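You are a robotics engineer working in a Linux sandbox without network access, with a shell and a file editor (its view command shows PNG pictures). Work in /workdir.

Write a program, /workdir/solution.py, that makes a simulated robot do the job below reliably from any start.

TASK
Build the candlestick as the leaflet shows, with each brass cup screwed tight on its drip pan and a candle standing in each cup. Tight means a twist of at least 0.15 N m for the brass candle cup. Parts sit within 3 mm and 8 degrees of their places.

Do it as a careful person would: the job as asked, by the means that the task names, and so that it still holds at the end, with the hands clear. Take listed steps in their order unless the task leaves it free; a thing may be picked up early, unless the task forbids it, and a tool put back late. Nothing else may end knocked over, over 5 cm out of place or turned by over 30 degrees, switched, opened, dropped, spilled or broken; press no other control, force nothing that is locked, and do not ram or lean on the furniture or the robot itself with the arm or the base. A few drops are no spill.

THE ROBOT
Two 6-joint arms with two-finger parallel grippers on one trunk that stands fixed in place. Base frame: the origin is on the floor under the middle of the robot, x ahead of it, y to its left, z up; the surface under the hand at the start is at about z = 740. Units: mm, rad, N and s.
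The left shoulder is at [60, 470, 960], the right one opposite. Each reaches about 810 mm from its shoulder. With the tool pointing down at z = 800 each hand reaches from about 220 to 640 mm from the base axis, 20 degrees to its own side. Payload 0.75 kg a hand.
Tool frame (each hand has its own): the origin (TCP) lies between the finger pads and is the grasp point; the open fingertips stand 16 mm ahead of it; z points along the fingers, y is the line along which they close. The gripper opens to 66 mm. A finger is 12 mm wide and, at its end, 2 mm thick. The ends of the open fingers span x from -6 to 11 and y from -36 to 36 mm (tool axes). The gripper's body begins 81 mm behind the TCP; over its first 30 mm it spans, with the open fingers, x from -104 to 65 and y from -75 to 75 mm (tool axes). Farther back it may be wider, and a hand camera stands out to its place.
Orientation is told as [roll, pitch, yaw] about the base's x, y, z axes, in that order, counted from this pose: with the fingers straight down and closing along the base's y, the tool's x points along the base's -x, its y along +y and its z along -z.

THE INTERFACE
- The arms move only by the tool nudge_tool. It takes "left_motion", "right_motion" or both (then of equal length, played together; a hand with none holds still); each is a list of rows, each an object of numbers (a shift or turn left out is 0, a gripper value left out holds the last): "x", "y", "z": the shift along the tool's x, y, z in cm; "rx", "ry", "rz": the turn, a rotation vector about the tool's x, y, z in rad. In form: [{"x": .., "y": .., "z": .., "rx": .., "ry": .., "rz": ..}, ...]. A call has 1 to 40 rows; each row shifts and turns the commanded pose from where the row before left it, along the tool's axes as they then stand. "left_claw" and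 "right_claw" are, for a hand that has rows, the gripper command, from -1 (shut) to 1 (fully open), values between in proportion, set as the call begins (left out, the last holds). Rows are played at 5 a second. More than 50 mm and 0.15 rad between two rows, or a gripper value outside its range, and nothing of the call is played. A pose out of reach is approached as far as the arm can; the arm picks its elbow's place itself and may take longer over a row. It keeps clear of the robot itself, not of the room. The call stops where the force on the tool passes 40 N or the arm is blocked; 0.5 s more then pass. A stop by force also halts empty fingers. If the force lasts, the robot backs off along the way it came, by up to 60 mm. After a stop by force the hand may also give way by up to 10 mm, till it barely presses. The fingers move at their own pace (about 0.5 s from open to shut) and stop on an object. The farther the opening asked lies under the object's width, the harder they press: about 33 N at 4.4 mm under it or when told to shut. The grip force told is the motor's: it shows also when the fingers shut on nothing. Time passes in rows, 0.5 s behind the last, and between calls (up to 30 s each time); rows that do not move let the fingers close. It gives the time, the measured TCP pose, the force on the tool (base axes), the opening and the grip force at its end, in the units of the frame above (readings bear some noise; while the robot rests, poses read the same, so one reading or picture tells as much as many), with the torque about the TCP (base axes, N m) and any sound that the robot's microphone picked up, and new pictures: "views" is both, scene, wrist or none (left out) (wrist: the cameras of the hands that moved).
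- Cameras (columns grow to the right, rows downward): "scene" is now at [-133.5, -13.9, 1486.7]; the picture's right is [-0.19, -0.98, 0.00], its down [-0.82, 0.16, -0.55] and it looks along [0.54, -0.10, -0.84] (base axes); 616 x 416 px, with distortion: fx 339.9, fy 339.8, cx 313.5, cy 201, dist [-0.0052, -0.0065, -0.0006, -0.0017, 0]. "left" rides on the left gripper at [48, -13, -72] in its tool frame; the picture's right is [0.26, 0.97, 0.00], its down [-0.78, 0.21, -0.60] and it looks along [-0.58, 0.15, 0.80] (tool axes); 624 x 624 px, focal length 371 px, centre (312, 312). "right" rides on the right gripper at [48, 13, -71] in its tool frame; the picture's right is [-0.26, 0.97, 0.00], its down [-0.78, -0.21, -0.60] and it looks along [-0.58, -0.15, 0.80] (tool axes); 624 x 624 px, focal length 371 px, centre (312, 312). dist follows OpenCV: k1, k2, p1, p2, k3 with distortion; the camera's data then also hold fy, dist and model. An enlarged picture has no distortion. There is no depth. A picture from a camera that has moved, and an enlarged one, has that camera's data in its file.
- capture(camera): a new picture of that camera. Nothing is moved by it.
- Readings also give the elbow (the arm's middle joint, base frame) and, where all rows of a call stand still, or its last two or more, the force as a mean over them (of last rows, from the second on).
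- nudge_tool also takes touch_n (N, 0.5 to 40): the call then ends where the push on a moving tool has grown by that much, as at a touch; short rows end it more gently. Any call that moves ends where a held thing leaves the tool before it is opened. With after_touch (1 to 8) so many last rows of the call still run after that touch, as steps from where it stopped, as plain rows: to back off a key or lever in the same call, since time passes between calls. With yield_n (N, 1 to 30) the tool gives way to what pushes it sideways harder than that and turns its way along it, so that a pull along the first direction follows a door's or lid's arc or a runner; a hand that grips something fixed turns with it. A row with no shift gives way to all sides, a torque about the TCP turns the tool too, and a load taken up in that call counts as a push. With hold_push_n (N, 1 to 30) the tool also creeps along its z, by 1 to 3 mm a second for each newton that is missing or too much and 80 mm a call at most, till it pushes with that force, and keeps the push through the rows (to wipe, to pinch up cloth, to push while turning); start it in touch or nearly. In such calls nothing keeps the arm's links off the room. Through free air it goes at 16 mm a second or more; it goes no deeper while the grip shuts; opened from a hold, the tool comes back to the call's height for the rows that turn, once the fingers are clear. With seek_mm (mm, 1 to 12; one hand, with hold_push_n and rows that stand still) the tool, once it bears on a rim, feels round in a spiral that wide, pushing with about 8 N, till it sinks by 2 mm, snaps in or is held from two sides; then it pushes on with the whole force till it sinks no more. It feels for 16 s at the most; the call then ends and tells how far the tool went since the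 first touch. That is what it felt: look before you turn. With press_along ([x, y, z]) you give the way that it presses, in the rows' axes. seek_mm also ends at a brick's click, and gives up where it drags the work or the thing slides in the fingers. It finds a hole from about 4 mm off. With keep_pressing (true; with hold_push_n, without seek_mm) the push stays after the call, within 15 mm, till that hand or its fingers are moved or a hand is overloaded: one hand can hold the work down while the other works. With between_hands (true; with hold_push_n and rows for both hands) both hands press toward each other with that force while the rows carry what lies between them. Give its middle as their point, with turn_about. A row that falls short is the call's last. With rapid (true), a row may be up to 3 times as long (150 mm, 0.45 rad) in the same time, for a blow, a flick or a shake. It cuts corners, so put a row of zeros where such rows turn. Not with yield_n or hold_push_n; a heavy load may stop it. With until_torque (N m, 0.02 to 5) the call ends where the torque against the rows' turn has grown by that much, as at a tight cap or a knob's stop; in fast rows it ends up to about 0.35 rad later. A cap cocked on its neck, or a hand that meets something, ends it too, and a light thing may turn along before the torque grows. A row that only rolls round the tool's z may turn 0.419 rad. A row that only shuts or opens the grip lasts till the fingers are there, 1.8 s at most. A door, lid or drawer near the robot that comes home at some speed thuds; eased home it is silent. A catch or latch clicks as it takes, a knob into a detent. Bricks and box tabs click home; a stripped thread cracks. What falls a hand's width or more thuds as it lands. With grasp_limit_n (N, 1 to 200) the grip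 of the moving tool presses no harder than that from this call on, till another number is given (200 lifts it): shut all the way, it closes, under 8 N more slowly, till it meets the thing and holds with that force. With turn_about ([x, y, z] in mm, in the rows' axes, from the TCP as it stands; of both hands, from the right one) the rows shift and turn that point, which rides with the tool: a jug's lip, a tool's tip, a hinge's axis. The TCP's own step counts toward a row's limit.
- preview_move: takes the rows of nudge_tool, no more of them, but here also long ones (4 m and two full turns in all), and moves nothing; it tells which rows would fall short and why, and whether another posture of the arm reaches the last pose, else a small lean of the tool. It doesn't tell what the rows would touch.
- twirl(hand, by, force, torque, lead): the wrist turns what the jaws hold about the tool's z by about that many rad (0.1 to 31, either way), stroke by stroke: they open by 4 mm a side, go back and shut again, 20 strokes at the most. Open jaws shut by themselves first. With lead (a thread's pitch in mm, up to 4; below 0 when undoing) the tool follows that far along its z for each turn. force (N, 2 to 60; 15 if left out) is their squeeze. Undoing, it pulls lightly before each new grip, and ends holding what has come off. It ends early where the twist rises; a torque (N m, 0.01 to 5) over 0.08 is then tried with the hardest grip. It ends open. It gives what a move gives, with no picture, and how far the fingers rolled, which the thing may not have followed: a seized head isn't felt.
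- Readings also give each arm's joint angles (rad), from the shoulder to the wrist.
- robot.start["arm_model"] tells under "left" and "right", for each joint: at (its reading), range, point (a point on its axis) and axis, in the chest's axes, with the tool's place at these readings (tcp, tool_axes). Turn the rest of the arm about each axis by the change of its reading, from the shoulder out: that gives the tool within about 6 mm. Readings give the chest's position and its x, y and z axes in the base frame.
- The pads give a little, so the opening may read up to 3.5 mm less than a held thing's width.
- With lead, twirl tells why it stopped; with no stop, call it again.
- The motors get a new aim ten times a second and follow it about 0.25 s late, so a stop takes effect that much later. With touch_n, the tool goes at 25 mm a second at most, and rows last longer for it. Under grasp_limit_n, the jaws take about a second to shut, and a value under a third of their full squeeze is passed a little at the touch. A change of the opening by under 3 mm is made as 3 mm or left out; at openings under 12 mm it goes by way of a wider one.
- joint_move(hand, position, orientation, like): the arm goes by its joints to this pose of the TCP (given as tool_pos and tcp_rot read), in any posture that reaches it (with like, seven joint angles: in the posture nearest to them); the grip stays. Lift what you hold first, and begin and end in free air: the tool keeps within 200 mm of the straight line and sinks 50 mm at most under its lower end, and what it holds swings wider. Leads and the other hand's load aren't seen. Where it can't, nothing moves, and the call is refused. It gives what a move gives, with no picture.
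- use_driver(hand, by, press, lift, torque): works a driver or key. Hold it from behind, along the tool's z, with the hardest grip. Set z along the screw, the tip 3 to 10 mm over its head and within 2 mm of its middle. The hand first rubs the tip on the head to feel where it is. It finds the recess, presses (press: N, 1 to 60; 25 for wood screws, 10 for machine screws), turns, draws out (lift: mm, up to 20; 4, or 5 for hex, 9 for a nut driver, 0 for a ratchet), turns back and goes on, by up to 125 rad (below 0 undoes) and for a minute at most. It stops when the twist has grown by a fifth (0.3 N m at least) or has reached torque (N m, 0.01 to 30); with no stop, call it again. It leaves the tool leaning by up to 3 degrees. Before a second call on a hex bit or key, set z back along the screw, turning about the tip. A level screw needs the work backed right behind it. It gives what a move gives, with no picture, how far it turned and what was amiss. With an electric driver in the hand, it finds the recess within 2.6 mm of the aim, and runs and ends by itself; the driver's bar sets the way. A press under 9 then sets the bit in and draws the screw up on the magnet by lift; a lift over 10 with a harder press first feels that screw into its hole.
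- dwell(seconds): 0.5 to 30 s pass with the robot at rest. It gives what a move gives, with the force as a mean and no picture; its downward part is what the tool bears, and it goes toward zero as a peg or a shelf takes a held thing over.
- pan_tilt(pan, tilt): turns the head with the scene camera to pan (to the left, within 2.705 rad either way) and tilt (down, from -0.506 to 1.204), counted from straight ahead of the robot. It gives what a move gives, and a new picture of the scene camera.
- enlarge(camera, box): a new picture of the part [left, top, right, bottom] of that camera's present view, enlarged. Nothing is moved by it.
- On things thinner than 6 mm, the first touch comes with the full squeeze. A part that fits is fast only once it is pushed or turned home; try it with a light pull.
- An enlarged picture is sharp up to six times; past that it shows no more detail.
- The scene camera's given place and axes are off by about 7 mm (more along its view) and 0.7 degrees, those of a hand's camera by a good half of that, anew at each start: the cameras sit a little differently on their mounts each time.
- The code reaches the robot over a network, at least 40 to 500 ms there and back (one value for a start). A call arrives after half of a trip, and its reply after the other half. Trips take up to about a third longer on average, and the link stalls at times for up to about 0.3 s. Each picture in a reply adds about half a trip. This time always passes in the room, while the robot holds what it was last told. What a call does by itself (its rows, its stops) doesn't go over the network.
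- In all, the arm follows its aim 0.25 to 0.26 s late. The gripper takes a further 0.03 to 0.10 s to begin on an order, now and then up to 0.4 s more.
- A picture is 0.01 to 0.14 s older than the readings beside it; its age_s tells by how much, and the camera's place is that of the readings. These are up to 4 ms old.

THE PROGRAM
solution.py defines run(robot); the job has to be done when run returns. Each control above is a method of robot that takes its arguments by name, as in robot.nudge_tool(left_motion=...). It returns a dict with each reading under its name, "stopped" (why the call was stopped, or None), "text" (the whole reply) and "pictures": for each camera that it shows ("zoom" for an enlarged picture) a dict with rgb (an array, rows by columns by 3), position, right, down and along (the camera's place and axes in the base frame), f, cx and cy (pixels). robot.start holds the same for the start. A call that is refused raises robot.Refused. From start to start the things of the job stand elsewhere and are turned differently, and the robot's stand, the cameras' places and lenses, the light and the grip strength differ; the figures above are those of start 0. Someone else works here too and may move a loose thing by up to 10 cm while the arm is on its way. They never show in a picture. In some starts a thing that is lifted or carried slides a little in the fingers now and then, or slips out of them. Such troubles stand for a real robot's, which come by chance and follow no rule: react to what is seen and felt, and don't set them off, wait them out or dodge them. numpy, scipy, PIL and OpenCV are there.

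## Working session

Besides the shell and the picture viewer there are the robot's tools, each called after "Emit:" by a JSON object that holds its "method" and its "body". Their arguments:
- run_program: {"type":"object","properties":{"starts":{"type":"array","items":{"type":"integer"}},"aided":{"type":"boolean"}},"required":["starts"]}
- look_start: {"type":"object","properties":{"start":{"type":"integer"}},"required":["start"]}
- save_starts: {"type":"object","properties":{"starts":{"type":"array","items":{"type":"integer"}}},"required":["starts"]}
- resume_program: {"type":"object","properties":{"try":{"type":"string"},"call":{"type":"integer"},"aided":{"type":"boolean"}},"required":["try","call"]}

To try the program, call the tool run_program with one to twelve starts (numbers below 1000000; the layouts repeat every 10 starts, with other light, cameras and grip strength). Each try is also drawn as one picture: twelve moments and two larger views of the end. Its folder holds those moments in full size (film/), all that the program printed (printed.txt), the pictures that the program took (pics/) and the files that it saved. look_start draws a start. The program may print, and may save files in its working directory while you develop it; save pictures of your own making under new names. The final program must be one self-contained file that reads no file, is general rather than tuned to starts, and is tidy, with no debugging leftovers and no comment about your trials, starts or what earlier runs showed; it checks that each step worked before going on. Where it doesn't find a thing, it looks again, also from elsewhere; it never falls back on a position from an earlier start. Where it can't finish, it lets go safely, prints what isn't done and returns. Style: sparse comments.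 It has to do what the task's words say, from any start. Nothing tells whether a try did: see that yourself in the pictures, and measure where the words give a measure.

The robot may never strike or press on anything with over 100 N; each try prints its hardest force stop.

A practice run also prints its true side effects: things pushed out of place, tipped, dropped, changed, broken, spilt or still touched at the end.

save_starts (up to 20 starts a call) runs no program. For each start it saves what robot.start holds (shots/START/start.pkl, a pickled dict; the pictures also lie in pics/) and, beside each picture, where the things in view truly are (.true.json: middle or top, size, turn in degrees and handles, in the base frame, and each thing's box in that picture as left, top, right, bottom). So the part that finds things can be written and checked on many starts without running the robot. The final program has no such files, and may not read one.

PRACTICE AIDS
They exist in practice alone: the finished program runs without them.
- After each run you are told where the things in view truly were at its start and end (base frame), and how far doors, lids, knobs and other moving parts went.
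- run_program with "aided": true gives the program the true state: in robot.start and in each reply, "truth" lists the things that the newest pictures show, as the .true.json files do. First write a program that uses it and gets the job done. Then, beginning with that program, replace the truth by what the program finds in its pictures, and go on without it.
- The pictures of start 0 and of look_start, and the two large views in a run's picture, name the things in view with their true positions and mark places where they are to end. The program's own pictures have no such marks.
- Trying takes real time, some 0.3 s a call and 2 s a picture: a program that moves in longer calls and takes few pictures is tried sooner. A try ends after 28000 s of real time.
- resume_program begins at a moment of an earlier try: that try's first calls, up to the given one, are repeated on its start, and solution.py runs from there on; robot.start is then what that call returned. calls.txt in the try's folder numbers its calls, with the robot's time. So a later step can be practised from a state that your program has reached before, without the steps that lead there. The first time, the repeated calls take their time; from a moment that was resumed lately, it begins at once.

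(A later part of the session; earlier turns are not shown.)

```bash
cd /workdir; ls dev; wc -l dev/*.py; cat build.py
```

```text
a_core.py
b_arm.py
base0.py
c_old.py
c_shapes.py
d_edges.py
dbg.py
e_find.py
f_belief.py
g_hand.py
h_plan.py
i_eyes.py
j_skills.py
k_plan.py
l_job.py
z_dev.py
    92 dev/a_core.py
    71 dev/b_arm.py
    52 dev/base0.py
    54 dev/c_old.py
   134 dev/c_shapes.py
   243 dev/d_edges.py
    13 dev/dbg.py
   215 dev/e_find.py
   134 dev/f_belief.py
   171 dev/g_hand.py
   195 dev/h_plan.py
   199 dev/i_eyes.py
   333 dev/j_skills.py
   327 dev/k_plan.py
   213 dev/l_job.py
   118 dev/z_dev.py
  2564 total
import glob,sys
opts=dict(RESUME=None,STEPS=99,VERBOSE=0,KEEP=1,TRUTH=1); extra=''
for a in sys.argv[1:]:
    if '=' in a: k,v=a.split('=',1); opts[k]=eval(v) if k!='RESUME' else (v.split(':')[0],int(v.split(':')[1]))
    elif a!='final': extra+=open(a).read()
s=''.join(open(f).read()+'\n' for f in sorted(glob.glob('/workdir/dev/[a-y]_*.py')) if 'c_old' not in f).rstrip('\n')+'\n'
if 'final' not in sys.argv: s+=''.join(f'{k}={v!r}\n' for k,v in opts.items())+open('/workdir/dev/z_dev.py').read()+extra
compile(s,'solution.py','exec'); open('/workdir/solution.py','w').write(s); print(len(s.split('\n')),'lines')
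```

```bash
cd /workdir; cat dev/a_core.py dev/b_arm.py
```

```text
"""Builds the candlestick: foot, ball, long arm, spacer, short arm, pans, cups, candles."""
from collections import namedtuple
from functools import lru_cache

import cv2
import numpy as np
from scipy.interpolate import CubicSpline
from scipy.spatial import cKDTree
from scipy.spatial.transform import Rotation

TABLE = 740.0
UP = np.array([0.0, 0.0, 1.0])
HANDS = ("left", "right")


# ---------------------------------------------------------------- geometry

def rot_x(a):
    c, s = np.cos(a), np.sin(a)
    return np.array([[1, 0, 0], [0, c, -s], [0, s, c]])


def rot_y(a):
    c, s = np.cos(a), np.sin(a)
    return np.array([[c, 0, s], [0, 1, 0], [-s, 0, c]])


def rot_z(a):
    c, s = np.cos(a), np.sin(a)
    return np.array([[c, -s, 0], [s, c, 0], [0, 0, 1]])


def rot_exp(w):
    return cv2.Rodrigues(np.asarray(w, float))[0]


def rot_log(R):
    return Rotation.from_matrix(R).as_rotvec()


def frame(p=(0, 0, 0), R=None):
    T = np.eye(4)
    T[:3, 3] = p
    if R is not None:
        T[:3, :3] = R
    return T


def inv(T):
    return frame(-T[:3, :3].T @ T[:3, 3], T[:3, :3].T)


def apply(T, X):
    return np.asarray(X, float) @ T[:3, :3].T + T[:3, 3]


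def twist(v):
    return frame(v[:3], rot_exp(v[3:]))


def untwist(T):
    return np.r_[T[:3, 3], rot_log(T[:3, :3])]


def shifted(T, d):
    return frame(T[:3, 3] + d, T[:3, :3])


def blend(A, B, s):
    w = rot_log(A[:3, :3].T @ B[:3, :3])
    return frame(A[:3, 3] + s * (B[:3, 3] - A[:3, 3]), A[:3, :3] @ rot_exp(s * w))


def norm(v):
    return float(np.linalg.norm(v))


def unit(v):
    return np.asarray(v, float) / max(norm(v), 1e-9)


def wrap(a, period=2 * np.pi):
    return (a + period / 2) % period - period / 2


def heading(v):
    return float(np.arctan2(v[1], v[0]))


def flat(az):
    return np.array([np.cos(az), np.sin(az), 0.0])


# ---------------------------------------------------------------- kinematics

SHOULDER = {"left": np.array([60.0, 470.0, 960.0]), "right": np.array([60.0, -470.0, 960.0])}
UPPER, FORE, WRIST = 305.9, 300.0, 200.0
ELBOW_OFFSET = 0.1974
DOWNWARD = np.diag([-1.0, 1.0, -1.0])
FLANGE = rot_y(np.pi / 2)
LOWEST = np.array([-2.6, -2.9, 0.22, -2.5, 0.22, -2.9])
HIGHEST = np.array([2.6, -0.17, 2.75, 2.5, 2.1, 2.9])
STRENGTH, STRAIN_PER_MM = 1.1, 0.0014


def turns(axis, angles):
    """Rotation matrices about one coordinate axis, for an array of angles."""
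    i, j = (axis + 1) % 3, (axis + 2) % 3
    R = np.zeros(np.shape(angles) + (3, 3))
    R[..., axis, axis] = 1
    R[..., i, i] = R[..., j, j] = np.cos(angles)
    R[..., j, i] = np.sin(angles)
    R[..., i, j] = -R[..., j, i]
    return R


def frames(p, R):
    T = np.zeros(np.broadcast_shapes(np.shape(p)[:-1], np.shape(R)[:-2]) + (4, 4))
    T[..., :3, :3], T[..., :3, 3], T[..., 3, 3] = R, p, 1
    return T


def links(hand, q):
    """Elbow, wrist centre and tool frame for joint angles (swing, upper arm, elbow, roll, pitch, roll)."""
    swing = turns(2, q[..., 0])
    elbow = SHOULDER[hand] + UPPER * (swing @ turns(1, q[..., 1]))[..., 0]
    fore = swing @ turns(1, q[..., 1] + q[..., 2])
    wrist = elbow + FORE * fore[..., 0]
    R = fore @ turns(0, q[..., 3]) @ turns(1, q[..., 4]) @ turns(0, q[..., 5]) @ FLANGE
    return elbow, wrist, frames(wrist + WRIST * R[..., 2], R)


def forward(hand, q):
    return links(hand, q)[2]


def backward(hand, T):
    """Joint angles for tool frames; out of reach the elbow comes out straight."""
    w = T[..., :3, 3] - WRIST * T[..., :3, 2] - SHOULDER[hand]
    far = np.linalg.norm(w, axis=-1)
    d = np.clip(far, 50, UPPER + FORE - 1e-3)
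    swing = np.arctan2(w[..., 1], w[..., 0])
    upper = -np.arcsin(w[..., 2] / far) - np.arccos((UPPER ** 2 + d ** 2 - FORE ** 2) / (2 * UPPER * d))
    bend = np.arccos((d ** 2 - UPPER ** 2 - FORE ** 2) / (2 * UPPER * FORE))
    M = turns(1, -upper - bend) @ turns(2, -swing) @ T[..., :3, :3] @ FLANGE.T
    return np.stack([swing, upper, bend, np.arctan2(M[..., 1, 0], -M[..., 2, 0]),
                     np.arccos(np.clip(M[..., 0, 0], -1, 1)), np.arctan2(M[..., 0, 1], M[..., 0, 2])], -1)


def leeway(q):
    """Distance to the nearest joint limit; below zero the posture is not used."""
    return np.minimum(q - LOWEST, HIGHEST - q).min(-1)


def strain(q, mass):
    """The moment of the arm and its load on the shoulder, in kg m."""
    fore = q[..., 1] + q[..., 2]
    outward = np.cos(fore) * np.cos(q[..., 4]) - np.sin(fore) * np.sin(q[..., 4]) * np.cos(q[..., 3])
    return (0.601 + 0.306 * mass) * np.cos(q[..., 1]) + (0.353 + 0.3 * mass) * np.cos(fore) + (0.058 + 0.205 * mass) * outward


def read_pose(reply, hand):
    return frame(reply[hand + "_tool_pos"], Rotation.from_euler("xyz", reply[hand + "_tcp_rot"]).as_matrix() @ DOWNWARD)
```

```bash
cd /workdir; cat dev/g_hand.py
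```

```text
# ---------------------------------------------------------------- moving a hand

class Trouble(Exception):
    """A step did not go as planned."""


SLACK = variances(0.3, 0.3, 0.3, 0.0012, 0.0012, 0.0012)


class Hand:
    """Plays joint paths as rows, with the joints' friction fed forward."""

    def __init__(self, robot, belief, name):
        self.robot, self.name, self.held, self.strength = robot, name, None, STRENGTH
        self.linkage = Linkage(belief, name)
        self.flange = Node(belief, self.linkage, frame((2.7, 0, 0)), variances(1.5, 1.5, 1.5, 0.005, 0.005, 0.005))
        self.tool = Node(belief, self.flange, np.eye(4), SLACK)
        self.command = read_pose(robot.start, name)
        mount = inv(self.command @ self.flange.local) @ View.of(robot.start["pictures"][name]).T
        self.camera = Node(belief, self.tool, mount, variances(5, 5, 7, 0.006, 0.006, 0.006))
        self.side, self.trim, self.opening = np.zeros(6, int), np.zeros(6), 66.0
        self.read(robot.start)

    def read(self, reply):
        self.reply, self.width = reply, reply[self.name + "_gripper_width"]
        q = backward(self.name, read_pose(reply, self.name))
        self.tool.forget(np.exp(-norm(q - self.q) / 0.6), SLACK)
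        self.linkage.q = q

    @property
    def q(self):
        return self.linkage.q

    @property
    def T(self):
        return self.tool.T

    def pose(self, q):
        return self.linkage.pose(q) @ self.flange.local @ self.tool.local

    def solve(self, T):
        return self.linkage.solve(T @ inv(self.flange.local @ self.tool.local))

    def lead(self, q, side):
        """How far the command has to lead each joint while it goes up (side 1) or down (side 0)."""
        reach = UPPER * np.cos(q[1]) + FORE * np.cos(q[1] + q[2])
        leads = np.array([[-2.3, -3 - 0.085 * reach, -13.5, -2.5, -4, -3], [2.3, 1.5, 1.5, 2.5, 1, 3]]) / 1000
        return leads[side, np.arange(6)] + self.trim

    def timed(self, path, pace):
        """The joint path cut into rows, eased at both ends."""
        path = np.vstack([self.q] + list(path))
        dense = np.vstack([np.linspace(a, b, int(np.abs(b - a).max() / 0.05) + 2) for a, b in zip(path, path[1:])])
        T = forward(self.name, dense)
        turn = np.linalg.norm(np.diff(T[:, :3, :3], axis=0), axis=(1, 2)) / np.sqrt(2)
        effort = np.maximum(np.linalg.norm(np.diff(T[:, :3, 3], axis=0), axis=1) / 42, turn / 0.135)
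        effort = np.maximum(effort, np.abs(np.diff(dense, axis=0)).max(1) / 0.17) / pace
        if self.held:
            reserve = np.maximum(self.strength + 0.04 - strain(dense[1:], self.held.kind.mass), 0.03)
            effort = np.maximum(effort, -2 * np.diff(dense[:, 1]) / reserve)
        total = np.r_[0, np.cumsum(effort + 1e-9)]
        steps = np.ones(int(total[-1] + 0.8) + 1)
        steps[0] *= 0.6
        steps[-1] *= 0.3
        at = np.cumsum(steps) * total[-1] / steps.sum()
        return np.stack([np.interp(at, total, dense[:, j]) for j in range(6)], 1)

    def rows_to(self, T):
        move = untwist(inv(self.command) @ T)
        count, rows, start = int(max(norm(move[:3]) / 49, norm(move[3:]) / 0.148)) + 1, [], self.command
        for k in range(1, count + 1):
            following = blend(start, T, k / count)
            d = untwist(inv(self.command) @ following) * [0.1, 0.1, 0.1, 1, 1, 1]
            rows.append(dict(zip(("x", "y", "z", "rx", "ry", "rz"), map(float, d))))
            self.command = following
        return rows

    def play(self, rows, opening=None, look=False, **options):
        self.opening = self.opening if opening is None else float(np.clip(opening, 0, 66))
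        for first in range(0, len(rows), 40):
            views = {"views": "wrist"} if look and first + 40 >= len(rows) else {}
            self.read(self.robot.nudge_tool(**{self.name + "_motion": rows[first:first + 40],
                                               self.name + "_claw": self.opening / 33 - 1}, **views, **options))
            if self.reply["stopped"]:
                self.command = read_pose(self.reply, self.name)
                break
        return self.reply["stopped"]

    def follow(self, path, pace=1.0, opening=None, look=False, free=True):
        """Goes through the joint path; in free air, what is missed at its end trims the leads."""
        u, last, moved, rows = backward(self.name, self.command), self.q, np.zeros(6, bool), []
        for q in self.timed(path, pace):
            going = np.abs(q - last) > 4e-4
            self.side, last = np.where(going, q > last, self.side), np.where(going, q, last)
            moved |= going
            rows += self.rows_to(forward(self.name, np.where(moved, q + self.lead(q, self.side), u)))
        stopped = self.play(rows + [{"z": 0.0}] * (2 if look else 1), opening, look)
        miss = q - self.q
        if stopped:
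            raise Trouble("the %s hand was stopped: %s" % (self.name, stopped))
        if free:
            self.trim += moved * np.clip(miss, -0.03, 0.03)

    def line(self, A, B):
        """Joint path of a straight move of the tool."""
        count = int(max(norm(B[:3, 3] - A[:3, 3]) / 12, norm(rot_log(A[:3, :3].T @ B[:3, :3])) / 0.08)) + 1
        return self.solve(np.array([blend(A, B, k / count) for k in range(1, count + 1)]))

    def go(self, T, pace=0.5, **options):
        path = self.line(self.T, T)
        if leeway(path).min() < -0.12:
            raise Trouble("a move is beyond the %s hand's reach" % self.name)
        self.follow(path, pace, **options)

    def grip(self, opening, look=False):
        self.play([{"z": 0.0}] * 3, opening, look)
        return self.width

    def ease(self):
        """Takes back the part of the command that presses on something."""
        self.play(self.rows_to(forward(self.name, self.q + self.lead(self.q, self.side))) + [{"z": 0.0}])

    def step(self, dq, look=False):
        """A short move of the joints, on top of the present command."""
        side = np.where(np.abs(dq) > 3e-4, dq > 0, self.side)
        u = backward(self.name, self.command) + dq + self.lead(self.q, side) - self.lead(self.q, self.side)
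        if side[1] > self.side[1]:
            u[1] = min(u[1], self.q[1] + dq[1] + 0.008)
        self.side = side
        start, end = self.command, forward(self.name, u)
        rows = self.rows_to(blend(start, end, 0.6)) + self.rows_to(end)
        if self.play(rows + [{"z": 0.0}], look=look):
            raise Trouble("the %s hand was stopped: %s" % (self.name, self.reply["stopped"]))

    def descent(self, point, down, sideways):
        """The joint step that lowers a point of the tool and shifts it; the big joints are not reversed for a little."""
        dq = self.solve(shifted(self.T, -down * UP)) - self.q
        J = ((self.pose(self.q + 1e-5 * np.eye(6)) - self.T) @ np.r_[point, 1])[:, :3].T / 1e-5
        weights = np.array([0.2, 0, 0, 1, 1, 0])
        for j in (1, 2):
            if (dq[j] > 0) != self.side[j] and abs(J[2, j] * dq[j]) < 0.45 * down:
                dq[3 - j] += np.clip(dq[j] * J[2, j] / J[2, 3 - j], -0.005, 0.005)
                dq[j] = 0
                break
        miss, J = sideways[:2] - J[:2] @ dq, J[:2] * weights
        return dq + np.clip(J.T @ np.linalg.solve(J @ J.T + 100 * np.eye(2), miss) * weights, -0.02, 0.02)

    def sink(self, point, target, stride=3.5, within=None, give=6.0):
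        """Lowers a point of the tool to the target in short steps, steering if `within` is given; false if it is held up."""
        lag = 0.0
        for _ in range(int((apply(self.T, point) - target)[2] / stride) + 5):
            miss = target - apply(self.T, point)
            if miss[2] > -0.8 and (within is None or norm(miss[:2]) < within):
                break
            down = -miss[2] / np.ceil((-miss[2] - 0.79) / stride) if miss[2] <= -0.8 else 0.0
            self.step(self.descent(point, down, miss * (0.8 if within else 0)))
            lag = max(0.0, lag + down + (apply(self.T, point) - target)[2] + miss[2])
            if lag > give:
                return False
        return True

    def roll(self, angle, pace=1.0, rest=0, **options):
        """Turns the last joint alone."""
        count = int(abs(angle) / (0.41 * pace)) + 1
        self.command = self.command @ frame(R=rot_z(angle))
        self.side[5] = angle > 0
        self.play([{"rz": float(angle / count)}] * count + [{"z": 0.0}] * rest, **options)

    def felt_twist(self):
        return -float(np.dot(self.reply[self.name + "_wrist_torque"], read_pose(self.reply, self.name)[:3, 2]))
```

```bash
cd /workdir; cat dev/j_skills.py
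```

```text
# ---------------------------------------------------------------- picking up, setting down, fitting on

class Slot:
    """A place on the candlestick: on which part, where on it, and how far above it a part first meets its guide."""

    def __init__(self, kind, carrier, local, entry):
        self.kind, self.carrier, self.local, self.entry, self.part, self.done = kind, carrier, local, entry, None, False

    def planned(self, site):
        return site if self.carrier is None else self.carrier.planned(site) @ self.local

    @property
    def T(self):
        return self.carrier.part.T @ self.local

    def mount(self, part):
        part.put(self.carrier.part, self.local, variances(*PLAY[part.kind]))
        part.known, part.mounted, self.part = True, True, part

    def unmount(self):
        part, self.part, self.done = self.part, None, False
        part.put(None, part.T, np.zeros((6, 6)))
        part.mounted = False
        return part

    def seated(self):
        error = inv(self.local) @ self.part.local
        return abs(error[2, 3]) < 3 and norm(error[:2, 3]) < 4 and error[2, 2] > np.cos(0.13)


PAN_FLOOR, CUP_FLOOR = 3.0, 14.6
STROKE, TIGHT = 2.7, 0.26
PLAY = {BALL: (0.4, 0.4, 0.3, 0.01, 0.01, 0.06), SPACER: (0.4, 0.4, 0.4, 0.015, 0.015, 0.06),
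        LONG: (0.4, 0.4, 0.4, 0.015, 0.015, 0.06), SHORT: (0.4, 0.4, 0.5, 0.015, 0.015, 0.06),
        PAN: (0.5, 0.5, 0.3, 0.015, 0.015, 0.003), CUP: (0.3, 0.3, 0.5, 0.01, 0.01, 0.003), CANDLE: (1, 1, 1.5, 0.03, 0.03, 0.003)}


def make_slots():
    """The leaflet's places in its order, the foot first."""
    slots, z = [Slot(FOOT, None, np.eye(4), 0)], POST_BASE
    for kind, thickness, turn in ((BALL, 40, 0), (LONG, LONG.hub, 0), (SPACER, 34, 0), (SHORT, SHORT.hub, np.pi / 2)):
        slots.append(Slot(kind, slots[0], frame(UP * z, rot_z(turn)), POST_TOP - z))
        z += thickness
    studs = [(arm, (s * arm.kind.reach, 0, arm.kind.seat), arm.kind.stud) for arm in (slots[2], slots[4]) for s in (1, -1)]
    studs.append((slots[4], (0, 0, SHORT.hub), POST_TOP - z))
    cups = [Slot(CUP, arm, frame(at + UP * PAN_FLOOR), length - PAN_FLOOR) for arm, at, length in studs]
    return (slots + [Slot(PAN, arm, frame(at), length) for arm, at, length in studs] + cups
            + [Slot(CANDLE, cup, frame(UP * CUP_FLOOR), CUP.height - CUP_FLOOR) for cup in cups])


def hover_over(kind, G, T):
    """Where the open fingers wait before they go down round a part, from the grasp."""
    if kind is FOOT:
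        return -42 * G[..., :3, 2] * (1, 1, 0) / np.linalg.norm(G[..., :2, 2], axis=-1, keepdims=True) + 14 * UP
    top = (spheres_at(kind, T) @ (0, 0, 1, 1)).max()
    return UP * np.maximum(top + 32 - G[..., 2, 3], 42)[..., None]


def flat_gaps(X, spheres):
    """Distance seen from above between points and spheres."""
    return np.linalg.norm(X[..., None, :2] - spheres[:, :2], axis=-1) - spheres[:, 3]


def slideway(hand, part, spheres):
    """The shift that brings a part on the table 1 mm nearer to the shoulder, and how many of those are free."""
    own, inward, ways = part.spheres, unit((SHOULDER[hand.name] - part.middle) * (1, 1, 0)), []
    spheres = np.vstack([spheres[flat_gaps(part.middle, spheres) < 300], [0, 0, 0, 1]])
    for turn in (0, 0.35, -0.35, 0.7, -0.7):
        way = rot_z(turn) @ inward / np.cos(turn)
        gaps = (flat_gaps(own[:, :3] + np.arange(0, 111, 10)[:, None, None] * way, spheres).min(2) - own[:, 3]).min(1)
        ways.append((way, 10 * np.cumprod(gaps[1:] > min(10, gaps[0] - 1)).sum()))
    return max(ways, key=lambda w: w[1])


class Skills(Eyes):
    def __init__(self, robot):
        super().__init__(robot)
        self.parked = set()

    def parking(self, hand):
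        side = np.sign(SHOULDER[hand.name][1])
        return frame((280, side * 500, 1060), rot_z(side * 0.13) @ DOWNWARD)

    def park(self, hand):
        if hand.name not in self.parked:
            self.travel(hand, self.parking(hand), alone=False)
            self.parked.add(hand.name)

    def travel(self, hand, goal, opening=None, look=False, alone=True):
        for other in self.hands if alone else ():
            if other is not hand:
                self.park(other)
        self.parked.discard(hand.name)
        load = spheres_at(hand.held.kind, hand.held.local) if hand.held else NOTHING
        path = route(hand, goal, hand.width if hand.held else max(hand.width, opening or 0), self.obstacles(hand.held), load)
        hand.follow(path, 0.8 if hand.held else 1.0, opening, look)

    def pick(self, hand, part, grasp):
        """Takes the part and lifts it; false if it turns out to lie otherwise than planned."""
        planned = part.T
        hover = hover_over(part.kind, planned @ grasp.G, planned)
        self.travel(hand, shifted(planned @ grasp.G, hover), grasp.opening, look=True)
        if not self.look_for(hand, part):
            self.lose(part, "is not where it was")
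        change, G, spheres = untwist(inv(planned) @ part.T), part.T @ grasp.G, self.obstacles(part)
        if norm(change[:3]) > 8 or norm(change[3:]) > 0.17 or rate(hand, G[None], grasp, spheres, hover, lenience=1, lifting=False) > 99:
            return False
        slide = overload(hand, G, grasp)
        if slide:
            way, free = slideway(hand, part, spheres)
            slide = way * min(slide, free)
        if norm((hand.T[:3, 3] - hover - G[:3, 3])[:2]) > 4:
            hand.go(shifted(G, 0.8 * hover))
        held_at = apply(inv(grasp.G), UP * grasp.height)
        if grasp.opening < grasp.width + 13:
            hand.go(shifted(G, 0.55 * hover))
            hand.sink(held_at, apply(G, held_at) + 0.4 * hover, 4.5, 0.9)
        else:
            hand.go(shifted(G, 9 * UP))
        hand.sink(held_at, apply(G, held_at), 4.5, 0.9)
        if not -4 < hand.grip(0) - grasp.width < 2.5:
            hand.grip(grasp.opening)
            part.loosen(in_own_axes(part.T, (4, 4, 0, 0, 0, 0.1 * bool(part.kind.symmetry))))
            part.turn_known = False
            raise Trouble("the fingers did not shut on the %s" % part.kind.name)
        local, hand.origin = inv(hand.T) @ part.T, shifted(part.T, slide)
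        local[1, 3] -= apply(local, UP * grasp.height)[1]
        part.put(hand.tool, local, in_own_axes(local, (1.0, 0.3, 1.0, 0.012, 0.035, 0.03)))
        hand.held, hand.grasp, hand.unloaded = part, grasp, hand.trim.copy()
        if np.any(slide):
            hand.go(shifted(hand.T, slide), 0.2, free=False)
        if part.kind is not FOOT:
            level = hand.T[2, 3]
            hand.go(shifted(hand.T, 30 * UP))
            if hand.T[2, 3] < level + 8:
                hand.strength -= 0.03
                raise Trouble("the %s hand does not lift the %s" % (hand.name, part.kind.name))
        return True

    def feel_hold(self, hand):
        part = hand.held
        if hand.width < hand.grasp.width - 6:
            part.put(None, part.T, np.zeros((6, 6)))
            hand.held, hand.trim = None, hand.unloaded
            self.lose(part, "slipped out of the fingers")

    def check_hold(self, hand, *sought):
        self.feel_hold(hand)
        hand.held.loosen(in_own_axes(hand.held.local, (0.3, 0.05, 0.3, 0.003, 0.015, 0.003)))
        return self.look(hand, hand.held, *sought)

    def let_go(self, hand, opening=None):
        part, T = hand.held, hand.held.T
        hand.grip(opening or hand.grasp.opening - 1)
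        hand.held, hand.trim = None, hand.unloaded
        return part, T

    def set_down(self, hand, goal):
        part = hand.held
        self.travel(hand, shifted(goal @ inv(part.local), 24 * UP), look=True)
        self.check_hold(hand)
        G = goal @ inv(part.local)
        hand.go(shifted(G, 8 * UP))
        if not hand.sink(np.zeros(3), G[:3, 3] + (0.5 if rest_of(goal) == LYING else -1.0) * UP, give=4):
            if hand.T[2, 3] > G[2, 3] + 5 and goal is not hand.origin:
                self.ground.block(goal[:3, 3])
                raise Trouble("something lies where the %s was to go" % part.kind.name)
            hand.ease()
        self.leave(hand)

    def leave(self, hand):
        """Opens the fingers on a part that stands on the table, and sees that it does."""
        part, T = self.let_go(hand)
        G = hand.T
        part.lay(rested(part.kind, T), 1.5, 0.04)
        hand.go(shifted(G, hover_over(part.kind, G, part.T)), look=True)
        if not self.look_for(hand, part):
            self.lose(part, "did not stay where it was put")

    def retreat(self, hand):
        """Lifts the hand, and what it holds, clear of whatever is right under it."""
        low = hand.held.spheres if hand.held else balls([hand.T[:3, 3]], 16)
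        below = self.around(hand.held.T if hand.held else hand.T, hand.held)[1]
        lift = (below @ (0, 0, 1, 1)).max(initial=TABLE + 20) + 15 - (low @ (0, 0, 1, -1)).min()
        if lift > 0:
            hand.go(raised(hand, hand.T, hand.T[2, 3] + lift))

    def around(self, T, *but):
        """The obstacles apart from those on the axis of T, and those on it."""
        spheres = self.obstacles(*but)
        on_axis = np.linalg.norm(spheres[:, :2] - T[:2, 3], axis=1) < 23
        return spheres[~on_axis], spheres[on_axis]

    def shake(self, how=1.0):
        """Allows for what a touch may have done to the candlestick."""
        self.foot.loosen(variances(0.4, 0.4, 0, 0, 0, 0.008) * how ** 2)
        for slot in self.slots[1:]:
            if slot.part is not None and slot.kind is not CUP:
                sigmas = np.array(PLAY[slot.kind]) / 2
                sigmas[5] *= how if slot.kind.symmetry == 2 else 1
                slot.part.loosen(variances(*sigmas))

    def check_candlestick(self):
        """Makes sure that the last look has shown the candlestick, and its arms above all, where they should be."""
        built = [fit for p, fit in self.fits.items() if p.mounted or p is self.foot]
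        arms = [fit for p, fit in self.fits.items() if p.mounted and p.kind not in (BALL, SPACER)]
        points = sum(fit.points for fit in arms)
        if not any(fit.believed for fit in built) or points > 60 and sum(fit.count for fit in arms) < 0.45 * points:
            self.doubtful = True
            raise Trouble("the candlestick is not where it was")

    def line_up(self, hand, slot, spin):
        """Brings the held part just over its guide; gives the tool frame for each height of the part over its place."""
        part, carrier = hand.held, slot.carrier.part
        at = lambda lift: slot.T @ frame(UP * lift, spin) @ inv(part.local)
        over = at(slot.entry + 22)
        spheres, between = self.around(slot.T, part)
        for back in (34, 20, 0):
            aside = shifted(over, -back * unit(over[:3, 0] * (1, 1, 0)))
            q = hand.solve(aside[None])
            if leeway(q)[0] > 0.01 and room(hand, q, hand.width, spheres, between, spheres_at(part.kind, part.local))[0] > 8:
                break
        self.travel(hand, aside, look=True)
        self.check_hold(hand, carrier)
        self.check_candlestick()
        if not self.fits[part].believed:
            raise Trouble("the %s is not seen in the fingers" % part.kind.name)
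        hand.go(at(slot.entry + 21))
        hand.go(at(slot.entry + 12), look=True)
        self.check_hold(hand, carrier)
        hand.sink(part.local[:3, 3], apply(slot.T, UP * (slot.entry + 2)), within=0.45)
        return at

    def height_over(self, part, slot):
        return apply(inv(slot.T), part.T[:3, 3])[2]

    def fit_on(self, hand, slot, spin):
        """Lowers the held part over its post or stud, or into its cup, and lets go."""
        part = hand.held
        for _ in range(4):
            at = self.line_up(hand, slot, spin)
            _, between = self.around(slot.T, part)
            lowest = next(lift for lift in np.arange(-2.0, 200, 2) if box_gap(at(lift)[None], BODY, between)[0] > 5)
            guided = max(slot.entry - (27 if slot.entry > 25 else 6), lowest)
            hand.sink(part.local[:3, 3], apply(slot.T, UP * guided), within=1.5)
            stuck = self.height_over(part, slot) > max(guided, 0) + 2.5
            if not stuck:
                hand.sink(part.local[:3, 3], apply(slot.T, UP * lowest), 14 if guided > 25 else 4, give=4)
                stuck = self.height_over(part, slot) > max(lowest, 0) + 3.5
            self.shake()
            if not stuck:
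                break
            hand.go(at(slot.entry + 22))
        else:
            raise Trouble("the %s would not go on" % part.kind.name)
        self.let_go(hand)
        slot.mount(part)
        self.settle(hand, slot)

    def settle(self, hand, slot):
        """Draws the open hand back and sees that the part sits in its place."""
        part, G = slot.part, hand.T
        top = max((s[2] + s[3] for s in self.around(slot.T)[1]))
        hand.go(shifted(G, 22 * UP), look=True)
        seen = self.look(hand, part) or self.fits[part].points < 30
        hand.go(raised(hand, G, max(top + 30, G[2, 3] + 30)))
        slot.done = seen and slot.seated()
        if not slot.done:
            raise Trouble("the %s does not sit in its place" % part.kind.name)

    def screw_on(self, hand, slot, spin):
        """Sets the cup on its stud and gives it the first turn without letting go."""
        part = hand.held
        q = hand.solve(slot.T @ frame(UP * (slot.entry + 10), spin) @ inv(part.local))
        spin = rot_z(q[5] + STROKE) @ spin
        for _ in range(4):
            at = self.line_up(hand, slot, spin)
            hand.sink(part.local[:3, 3], apply(slot.T, UP * 3.5), 2.5, within=1.2, give=3)
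            self.shake()
            hand.roll(STROKE - hand.q[5], 0.7, look=True)
            if self.check_hold(hand) and self.height_over(part, slot) < slot.entry - 3.3:
                break
            hand.roll(-STROKE - hand.q[5])
            hand.go(at(slot.entry + 22))
        else:
            raise Trouble("the cup would not go on its stud")
        self.let_go(hand, 36)
        slot.mount(part)
        part.local = shifted(part.local, 3.5 * UP)
        self.tighten(hand, slot)

    def tighten(self, hand, slot):
        """Turns the cup stroke by stroke, with the open fingers round it, until the wrist feels it tight."""
        part, axis = slot.part, -hand.flange.local[:3, 3]
        for _ in range(10):
            hand.roll(-STROKE - hand.q[5], look=True)
            self.shake()
            part.loosen(variances(0, 0, 0.8, 0, 0, 0))
            if not self.look(hand, part):
                self.doubtful = True
                raise Trouble("the cup is not seen on its stud")
            target = apply(part.T, UP * (CUP.grip[0] + CUP.grip[1]))
            if not -12 < (target - apply(hand.T, axis))[2] < 4:
                hand.go(shifted(hand.T, target + 4 * UP - apply(hand.T, axis)))
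            hand.sink(axis, target, within=1.2)
            if not -3 < hand.grip(0) - CUP.grip[2] < 2:
                hand.grip(44)
                raise Trouble("the fingers did not shut on the cup")
            felt = self.stroke(hand, axis)
            hand.grip(36)
            if felt > 0.85 * TIGHT:
                break
        else:
            raise Trouble("the cup does not come tight")
        self.shake(2.5)
        slot.mount(part)
        self.settle(hand, slot)

    def stroke(self, hand, axis):
        """Gives the most twist felt. Near the seat it goes in small steps, as pads that slip would push the cup aside."""
        start, felt, small, loaded = apply(hand.T, axis), 0.0, 0, 0
        for _ in range(24):
            if felt > TIGHT or loaded > 8 or hand.q[5] > STROKE - 0.05 or norm((apply(hand.T, axis) - start)[:2]) > 7:
                break
            if small > 0 or felt > 0.13:
                hand.roll(0.12, rest=2)
                small, loaded = small - 1, loaded + (felt > 0.13)
            else:
                hand.roll(STROKE - hand.q[5], 0.5, until_torque=0.08)
                small = 4
            felt = max(felt, hand.felt_twist())
        return felt
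```

```bash
cd /workdir; cat dev/l_job.py dev/z_dev.py
```

```text
# ---------------------------------------------------------------- the job

class Job(Planner):
    def __init__(self, robot):
        super().__init__(robot)
        self.inspected, self.dragged = set(), 0

    def begin(self):
        for hand in self.hands:
            lifted = hand.line(hand.T, raised(hand, hand.T, 1050))
            hand.follow(np.vstack([lifted, hand.solve(self.parking(hand))]))
            self.parked.add(hand.name)
        view = self.overview()
        colours = Colours(view)
        self.adopt(view, self.scene, colours=colours)
        self.map_ground(view, colours)
        for hand in self.hands:
            self.calibrate(hand)
        if self.lost():
            self.search()
            view = self.survey()
            self.map_ground(view, Colours(view))
        self.begun = True

    def calibrate(self, hand):
        side, checks = np.sign(SHOULDER[hand.name][1]), 0
        for x, y, turn, lean in ((400, 130, 0.0, 0.0), (420, 280, 1.3, -0.35), (400, 200, -1.5, -0.4)):
            X = np.array([x, side * y, 985.0])
            goal = frame(X, rot_z(heading(X - SHOULDER[hand.name]) + side * turn) @ rot_y(lean) @ DOWNWARD)
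            self.travel(hand, raised(hand, goal, 985), 44, look=True)
            checks += self.check_fingers(hand, View.of(hand.reply["pictures"][hand.name]))
            self.look(hand)
        if not checks:
            raise Trouble("the %s camera does not see its fingers" % hand.name)

    # -- finding what is lost

    def survey(self):
        """Checks the loose parts with the scene camera, and looks for the lost ones."""
        for hand in self.hands:
            self.park(hand)
        view, before, armed = self.overview(), self.foot.T, bool(self.slots[2].part)
        colours = Colours(view)
        if armed:
            self.find_candlestick(view, colours)
        for part in self.loose() + [self.foot] * (self.foot.known and not armed):
            fit = self.measure(view, self.scene, part, least=0.4)
            part.known = fit.points < 25 or fit.share > 0.25
        self.adopt(view, self.scene, True, colours=colours)
        if not armed:
            self.keep_turn(before)
        for slot in self.slots[-5:]:
            if slot.done and self.foot.known:
                slot.done = self.measure(view, self.scene, slot.part, least=0.4).share > 0.25 or slot in self.inspected
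        self.doubtful = False
        return view

    def peer(self, X, turn=0.0):
        """Brings a hand's camera over the point; gives that hand."""
        hand = min(self.hands, key=lambda h: reach_of(h, X))
        az = heading(X - SHOULDER[hand.name]) + turn
        above = frame(X * (1, 1, 0) - 80 * flat(az) + UP * TABLE, rot_z(az) @ DOWNWARD)
        self.travel(hand, raised(hand, above, 1010 if self.slots[-5].part else 960), 66, look=True)
        return hand

    def search(self):
        last = [p.middle for p in self.lost() if p.T[2, 3] > 0]
        self.survey()
        places = [(X, turn) for turn in (0, 1.2) for X in last] + [(self.foot.middle, turn) for turn in (-1.2, 1.2) if self.foot.known]
        for X, turn in places + [(X, 0) for X in grid((620, 460, 300), (-330, -110, 110, 330), [TABLE])]:
            if self.lost():
                hand = self.peer(X, turn)
                self.look(hand)
                self.adopt(self.view, hand.camera, True, np.clip([X[:2] - 220, X[:2] + 220], *BENCH))
        if self.lost():
            raise Trouble("the %s is not found" % self.lost()[0].kind.name)

    # -- working through the leaflet

    def drag(self, hand, way):
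        grip = inv(self.foot.local)
        hand.follow(np.vstack([hand.line(a @ grip, b @ grip) for a, b in zip(way, way[1:])]), 0.3, free=False)
        for _ in range(3):
            miss = (way[-1] - self.foot.T)[:3, 3] * (1, 1, 0)
            if norm(miss) > 4:
                hand.step(hand.solve(shifted(hand.T, miss)) - hand.q)
        self.dragged += 1
        self.leave(hand)

    def check_site(self):
        """Decides whether the foot stays where it stands, and else where it is to go."""
        foot_slot = self.slots[0]
        if self.slots[1].part:
            self.site = self.foot.T
        elif self.site is None or foot_slot.done and norm((self.foot.T - self.site)[:2, 3]) > 15:
            foot_slot.done = False
            self.choose_site()
        elif not foot_slot.done and self.dragged:
            self.keep_turn(self.site)
            able = all(self.screwers(self.foot.T).values())
            if able and (self.dragged > 2 or self.rehearse(self.foot.T, standing=True) < np.inf):
                self.site, foot_slot.done = self.foot.T, True
            elif norm((self.foot.T - self.site)[:2, 3]) < 10:
                self.choose_site()

    def inspect(self, slot):
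        """Looks closely at a part that may not sit in its place, and finishes it or gives it up as loose."""
        part = slot.part
        self.inspected.add(slot)
        for turn in (0.0, 0.9, -0.9):
            part.loosen(variances(0.5, 0.5, 2, 0.02, 0.02, 0))
            hand = self.peer(part.middle, turn)
            if self.look(hand, part):
                break
        else:
            self.check_candlestick()
            self.lose(slot.unmount(), "is not on the candlestick")
        if part.kind is CUP and norm((inv(slot.local) @ part.local)[:2, 3]) < 2.5:
            hand = min(self.screwers(self.foot.T)[slot] or self.hands, key=lambda h: reach_of(h, part.middle))
            over = apply(part.T, UP * (CUP.height + 32))
            self.travel(hand, frame(over, rot_z(heading(over - SHOULDER[hand.name])) @ DOWNWARD), 40)
            self.tighten(hand, slot)
        elif slot.seated():
            slot.done = True
        else:
            slot.unmount()

    def carry_out(self, move):
        hand, part, slot = move.hand, move.part, move.slot
        if not self.pick(hand, part, move.grasp):
            self.unrest += 0.3
            return
        if part is self.foot:
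            self.drag(hand, move.goal)
        elif slot is None:
            self.set_down(hand, move.goal)
        else:
            try:
                (self.screw_on if part.kind is CUP else self.fit_on)(hand, slot, move.goal)
            finally:
                if not part.known and norm((part.T - slot.T)[:2, 3]) < 12:
                    slot.mount(part)
        self.unrest = 0.0

    def step(self):
        """Does the next piece of work; false when all is done."""
        for hand in self.hands:
            if self.unrest and hand.name not in self.parked:
                self.recover(hand)
        if self.lost() or self.doubtful:
            self.search()
        for slot in self.slots[1:]:
            if slot.part and not slot.done:
                self.inspect(slot)
        if all(slot.done for slot in self.slots):
            self.survey()
            return not all(slot.done for slot in self.slots)
        self.ground.refresh(self.scene.T)
        self.check_site()
        move = self.plan()
        if not move:
            self.site = self.site if self.slots[0].done else None
            self.doubtful = True
            raise Trouble("no way is found to go on")
        self.carry_out(move)
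        return True

    def recover(self, hand):
        """Frees a hand after a mishap; what it still holds goes back where it came from."""
        if hand.held:
            hand.grip(0)
            self.feel_hold(hand)
        if hand.held and (hand.held is self.foot or norm((hand.held.T - hand.origin)[:3, 3]) < 9):
            hand.ease()
            self.leave(hand)
        self.retreat(hand)
        if hand.held:
            self.set_down(hand, hand.origin)

    def work(self):
        for _ in range(130):
            try:
                if not self.step():
                    return
            except Trouble as trouble:
                print("Trying again: %s." % trouble)
                self.unrest += 1
                if self.unrest > 9:
                    raise

    def finish(self):
        """Sets down what is still held, takes the hands away and tells what is not done."""
        for hand in self.hands:
            for _ in range(3 * (hand.name not in self.parked and self.ground is not None)):
                try:
                    self.recover(hand)
                    self.park(hand)
                    break
                except Trouble as trouble:
                    print("While clearing the hands: %s." % trouble)
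        missing = [slot.kind.name for slot in self.slots[1:] if not slot.done]
        print("Not done: %s." % ", ".join(missing) if missing else "The candlestick is built.")


def run(robot):
    job = Job(robot)
    try:
        job.begin()
        job.work()
    except (Trouble, robot.Refused) as trouble:
        print("Stopping: %s." % trouble)
    job.finish()

# ================= DEV =================
import sys, os, time, pickle, traceback, builtins
sys.path.insert(0,'/workdir')
import devlib, resource
T0=time.time()
devlib.G=globals()
np.set_printoptions(suppress=True,linewidth=200,precision=1)
LOG=open('log.txt','w',buffering=1)
def print(*a): builtins.print(f'[{ROBOT.n} {ROBOT.t:.0f}]',*a,file=LOG)
class Proxy:
    def __init__(s,r): s.r=r; s.start=r.start; s.Refused=r.Refused; s.n=RESUME[1] if RESUME else 0; s.t=r.start.get('time_s',0); s.truth=r.start.get('truth',[])
    def __getattr__(s,name):
        f=getattr(s.r,name)
        def call(**k):
            r=f(**k); s.n+=1; s.t=r.get('time_s',s.t)
            if r.get('truth'): s.truth=r['truth']
            extra=[l for l in r['text'].split('\n') if not l.startswith(('left','right','chest','head','time_s','stops so far'))]
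            if extra and name not in('enlarge','capture','pan_tilt') and any('picture' not in l and 'torque grew' not in l for l in extra): print('  TEXT',name,' | '.join(extra)[:700])
            return r
        return call
def truth_of(p):
    key={'foot':'candlestick foot','candle':'beeswax','cup':'cup','long arm':'long','short arm':'short'}.get(p.kind.name,p.kind.name)
    ts=[t for t in ROBOT.truth if key in t['name']]
    if not ts: return None
    t=min(ts,key=lambda t:norm(np.array(t['centre'])-p.middle))
    return t if norm(np.array(t['centre'])-p.middle)<45 else None
def overlay(job,hand,name):
    v=job.view; img=(255*(v.rgb/255.)**0.7).astype(np.uint8)
    for p,f in job.fits.items():
        line=Outline(v,[(p.kind.shape,f.T)]+overlapping(v,p.kind.shape,f.T,job.bodies(hand.camera,p)),1,5)
        for q in line.uv: cv2.circle(img,(int(q[0]*16),int(q[1]*16)),14,(0,255,0) if f.believed else (255,0,0),-1,cv2.LINE_AA,4)
    cv2.putText(img,name,(4,16),0,.6,(255,255,0),2); cv2.imwrite(f'o{name}.jpg',img[...,::-1])
def wrap_method(cls,name,after=None,before=None):
    f=getattr(cls,name)
    def g(self,*a,**k):
        if before: before(self,*a,**k)
        r=f(self,*a,**k)
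        if after: after(self,r,*a,**k)
        return r
    setattr(cls,name,g)
def before_look(job,hand,*sought):
    job.prior={p:inv(hand.T)@p.T for p in sought}
    pic=hand.reply.get('pictures',{}).get(hand.name)
    if KEEP and pic is not None:
        h,g=job.__dict__.pop('view',None),job.ground; job.ground=None; job.fits=None; w=job.wide; job.wide=None
        other=[(o,o.reply) for o in job.hands if o is not hand]
        for o,r in other: o.reply={k:v for k,v in r.items() if k!='pictures'}
        devlib.save((job,hand,sought),f'k{ROBOT.n}.pkl'); job.ground=g; job.wide=w
def after_look(job,r,hand,*sought):
    out=[]
    for p,f in job.fits.items():
        s=f"{p.kind.name[:3]}{f.share:.2f}{'' if f.believed else '!'}"
        if p in sought:
            d=untwist(inv(job.prior[p])@inv(hand.T)@p.T); R=p.T[:3,:3]; s+=f"/{f.count} d{R@d[:3]} r{np.degrees(R@d[3:])}"
            t=truth_of(p)
            if t and TRUTH: s+=f" e{p.middle-t['centre']}"+(f"y{np.degrees(wrap(heading(p.T[:3,0])-np.radians(t['yaw']),2*np.pi/p.kind.symmetry)):.0f}" if p.kind.symmetry else '')+(f"t{t['tilt']}" if t['tilt'] not in(0,90) else '')
        out.append(s)
    print('  look',hand.name[0],' '.join(out)); overlay(job,hand,str(ROBOT.n))
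wrap_method(Eyes,'look',after_look,before_look)
MOVES=open('moves.txt','w',buffering=1)
def before_follow(h,*a,**k): h.q0=h.q.copy(); h.side0=h.side.copy()
def after_follow(h,r,path,pace=1,opening=None,look=False,free=True):
    if free: builtins.print(HANDS.index(h.name),KINDS.index(h.held.kind) if h.held else -1,pace,*h.side0,*h.side,*np.r_[h.q0,h.q,backward(h.name,h.command),path[-1]].round(5),file=MOVES)
    if VERBOSE:
        d=untwist(inv(h.pose(np.array(path[-1])))@h.T); print('    mv',h.name[0],h.T[:3,3],'miss',h.T[:3,:3]@d[:3],'F',np.array(h.reply[h.name+'_ft_force']),'w',h.width,'' if free else 'contact')
wrap_method(Hand,'follow',after_follow,before_follow)
wrap_method(Hand,'grip',lambda h,r,*a,**k:print('  grip',a[0],'->',r,h.reply[h.name+'_grip_force']))
def before_sink(h,point,target,*a,**k): h.dbg=[target-apply(h.T,point)]; h.dbgp=(point,target)
STEPF=open('steps.txt','w',buffering=1)
def before_step(h,dq,**k): h.q0=h.q.copy(); h.side0=h.side.copy(); h.u0=backward(h.name,h.command)
def after_step(h,r,dq,**k):
    builtins.print(ROBOT.n,HANDS.index(h.name),KINDS.index(h.held.kind) if h.held else -1,*h.side0,*h.side,*np.r_[h.q0,h.q,h.u0,backward(h.name,h.command),dq].round(5),file=STEPF)
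    if getattr(h,'dbgp',None): h.dbg.append(h.dbgp[1]-apply(h.T,h.dbgp[0]))
def after_sink(h,r,*a,**k): print('  sink',r,' '.join('%.1f,%.1f,%.1f'%tuple(-m) for m in h.dbg),'Fz',h.reply[h.name+'_ft_force'][2]); h.dbgp=None
wrap_method(Hand,'sink',after_sink,before_sink); wrap_method(Hand,'step',after_step,before_step)
wrap_method(Skills,'pick',None,lambda j,h,p,g:print('PICK',h.name,p.kind.name,'rest',rest_of(p.T),p.middle,'open',g.opening,'tilt',round(np.degrees(np.arccos(np.clip(-(p.T@g.G)[2,2],-1,1)))),'q',h.solve(p.T@g.G)))
wrap_method(Hand,'roll',lambda h,r,a,*x,**k:print('  roll',round(a,2),'->',h.q[5].round(2),'M',round(h.felt_twist(),2),(h.reply['stopped'] or '')[:12]))
wrap_method(Skills,'screw_on',None,lambda j,h,s,sp:print('SCREW',s.T[:3,3]))
wrap_method(Skills,'set_down',None,lambda j,h,g:print('DOWN',g[:3,3],'rest',rest_of(g)))
wrap_method(Skills,'fit_on',None,lambda j,h,s,sp:print('FIT',s.kind.name,s.T[:3,3]))
wrap_method(Skills,'height_over',lambda j,r,p,s:print('  height',round(r,1),'lateral',apply(inv(s.T),p.T[:3,3])[:2]))
wrap_method(Skills,'settle',lambda j,r,h,s:print('  seated',(lambda e:(e[:3],np.degrees(e[3:])))(untwist(inv(s.local)@s.part.local))))
wrap_method(Job,'inspect',None,lambda j,s:print('INSPECT',s.kind.name,s.T[:3,3]))
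wrap_method(Job,'recover',None,lambda j,h:print('RECOVER',h.name,h.held and h.held.kind.name))
wrap_method(Job,'peer',None,lambda j,X,*a:print('PEER',X,a))
wrap_method(Planner,'rehearse',lambda j,r,site,*a,**k:print('  rehearse',site[:2,3],round(np.degrees(heading(site[:3,0]))),round(r,0),f'cpu {time.process_time():.0f}'))
wrap_method(Eyes,'check_fingers',lambda j,r,h,v:print('  fingers',r,inv(h.camera.local)[:3,3]))
wrap_method(Job,'choose_site',lambda j,r:print('SITE',j.site[:2,3],round(np.degrees(heading(j.site[:3,0])))))
wrap_method(Job,'calibrate',lambda j,r,h:print('  bias',1000*h.linkage.bias[:6],h.linkage.bias[6:],'flange',h.flange.local[:3,3]))
wrap_method(Eyes,'adopt',lambda j,r,*a,**k:print('  adopt: unknown',[p.kind.name for p in j.parts if not p.known]))
def after_overview(job,v): cv2.imwrite(f's{ROBOT.n}.jpg',v.rgb[...,::-1]); pickle.dump((v.rgb,v.f,v.c,v.T),open(f's{ROBOT.n}.pkl','wb'))
wrap_method(Eyes,'overview',after_overview)
class Enough(BaseException): pass
def checkpoint(job):
    job.view=job.fits=None
    for h in job.hands: h.reply={k:v for k,v in h.reply.items() if k!='pictures'}
    job.wide._layers=None; devlib.save(job,f'c{ROBOT.n}.pkl'); print('STEP',f'cpu {time.process_time():.0f} wall {time.time()-T0:.0f} rss {resource.getrusage(0).ru_maxrss//1024}')
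    job.steps=getattr(job,'steps',0)+1
    if job.steps>STEPS: raise Enough()
wrap_method(Job,'step',None,checkpoint)
def run(robot):
    global ROBOT
    ROBOT=Proxy(robot); job=None
    try:
        try:
            if RESUME:
                job=devlib.load(f'/workdir/runs/{RESUME[0]}/c{RESUME[1]}.pkl'); job.steps=0
            else:
                job=Job(ROBOT); job.begin()
            main(job)
        except Trouble as e: print('Stopping:',e)
        job.finish()
    except Enough: pass
    except BaseException:
        print(traceback.format_exc()[-1200:])
    builtins.print('calls',ROBOT.n,'cpu',round(time.process_time()),'undone',sum(not s.done for s in job.slots))
def main(job): job.work()
```

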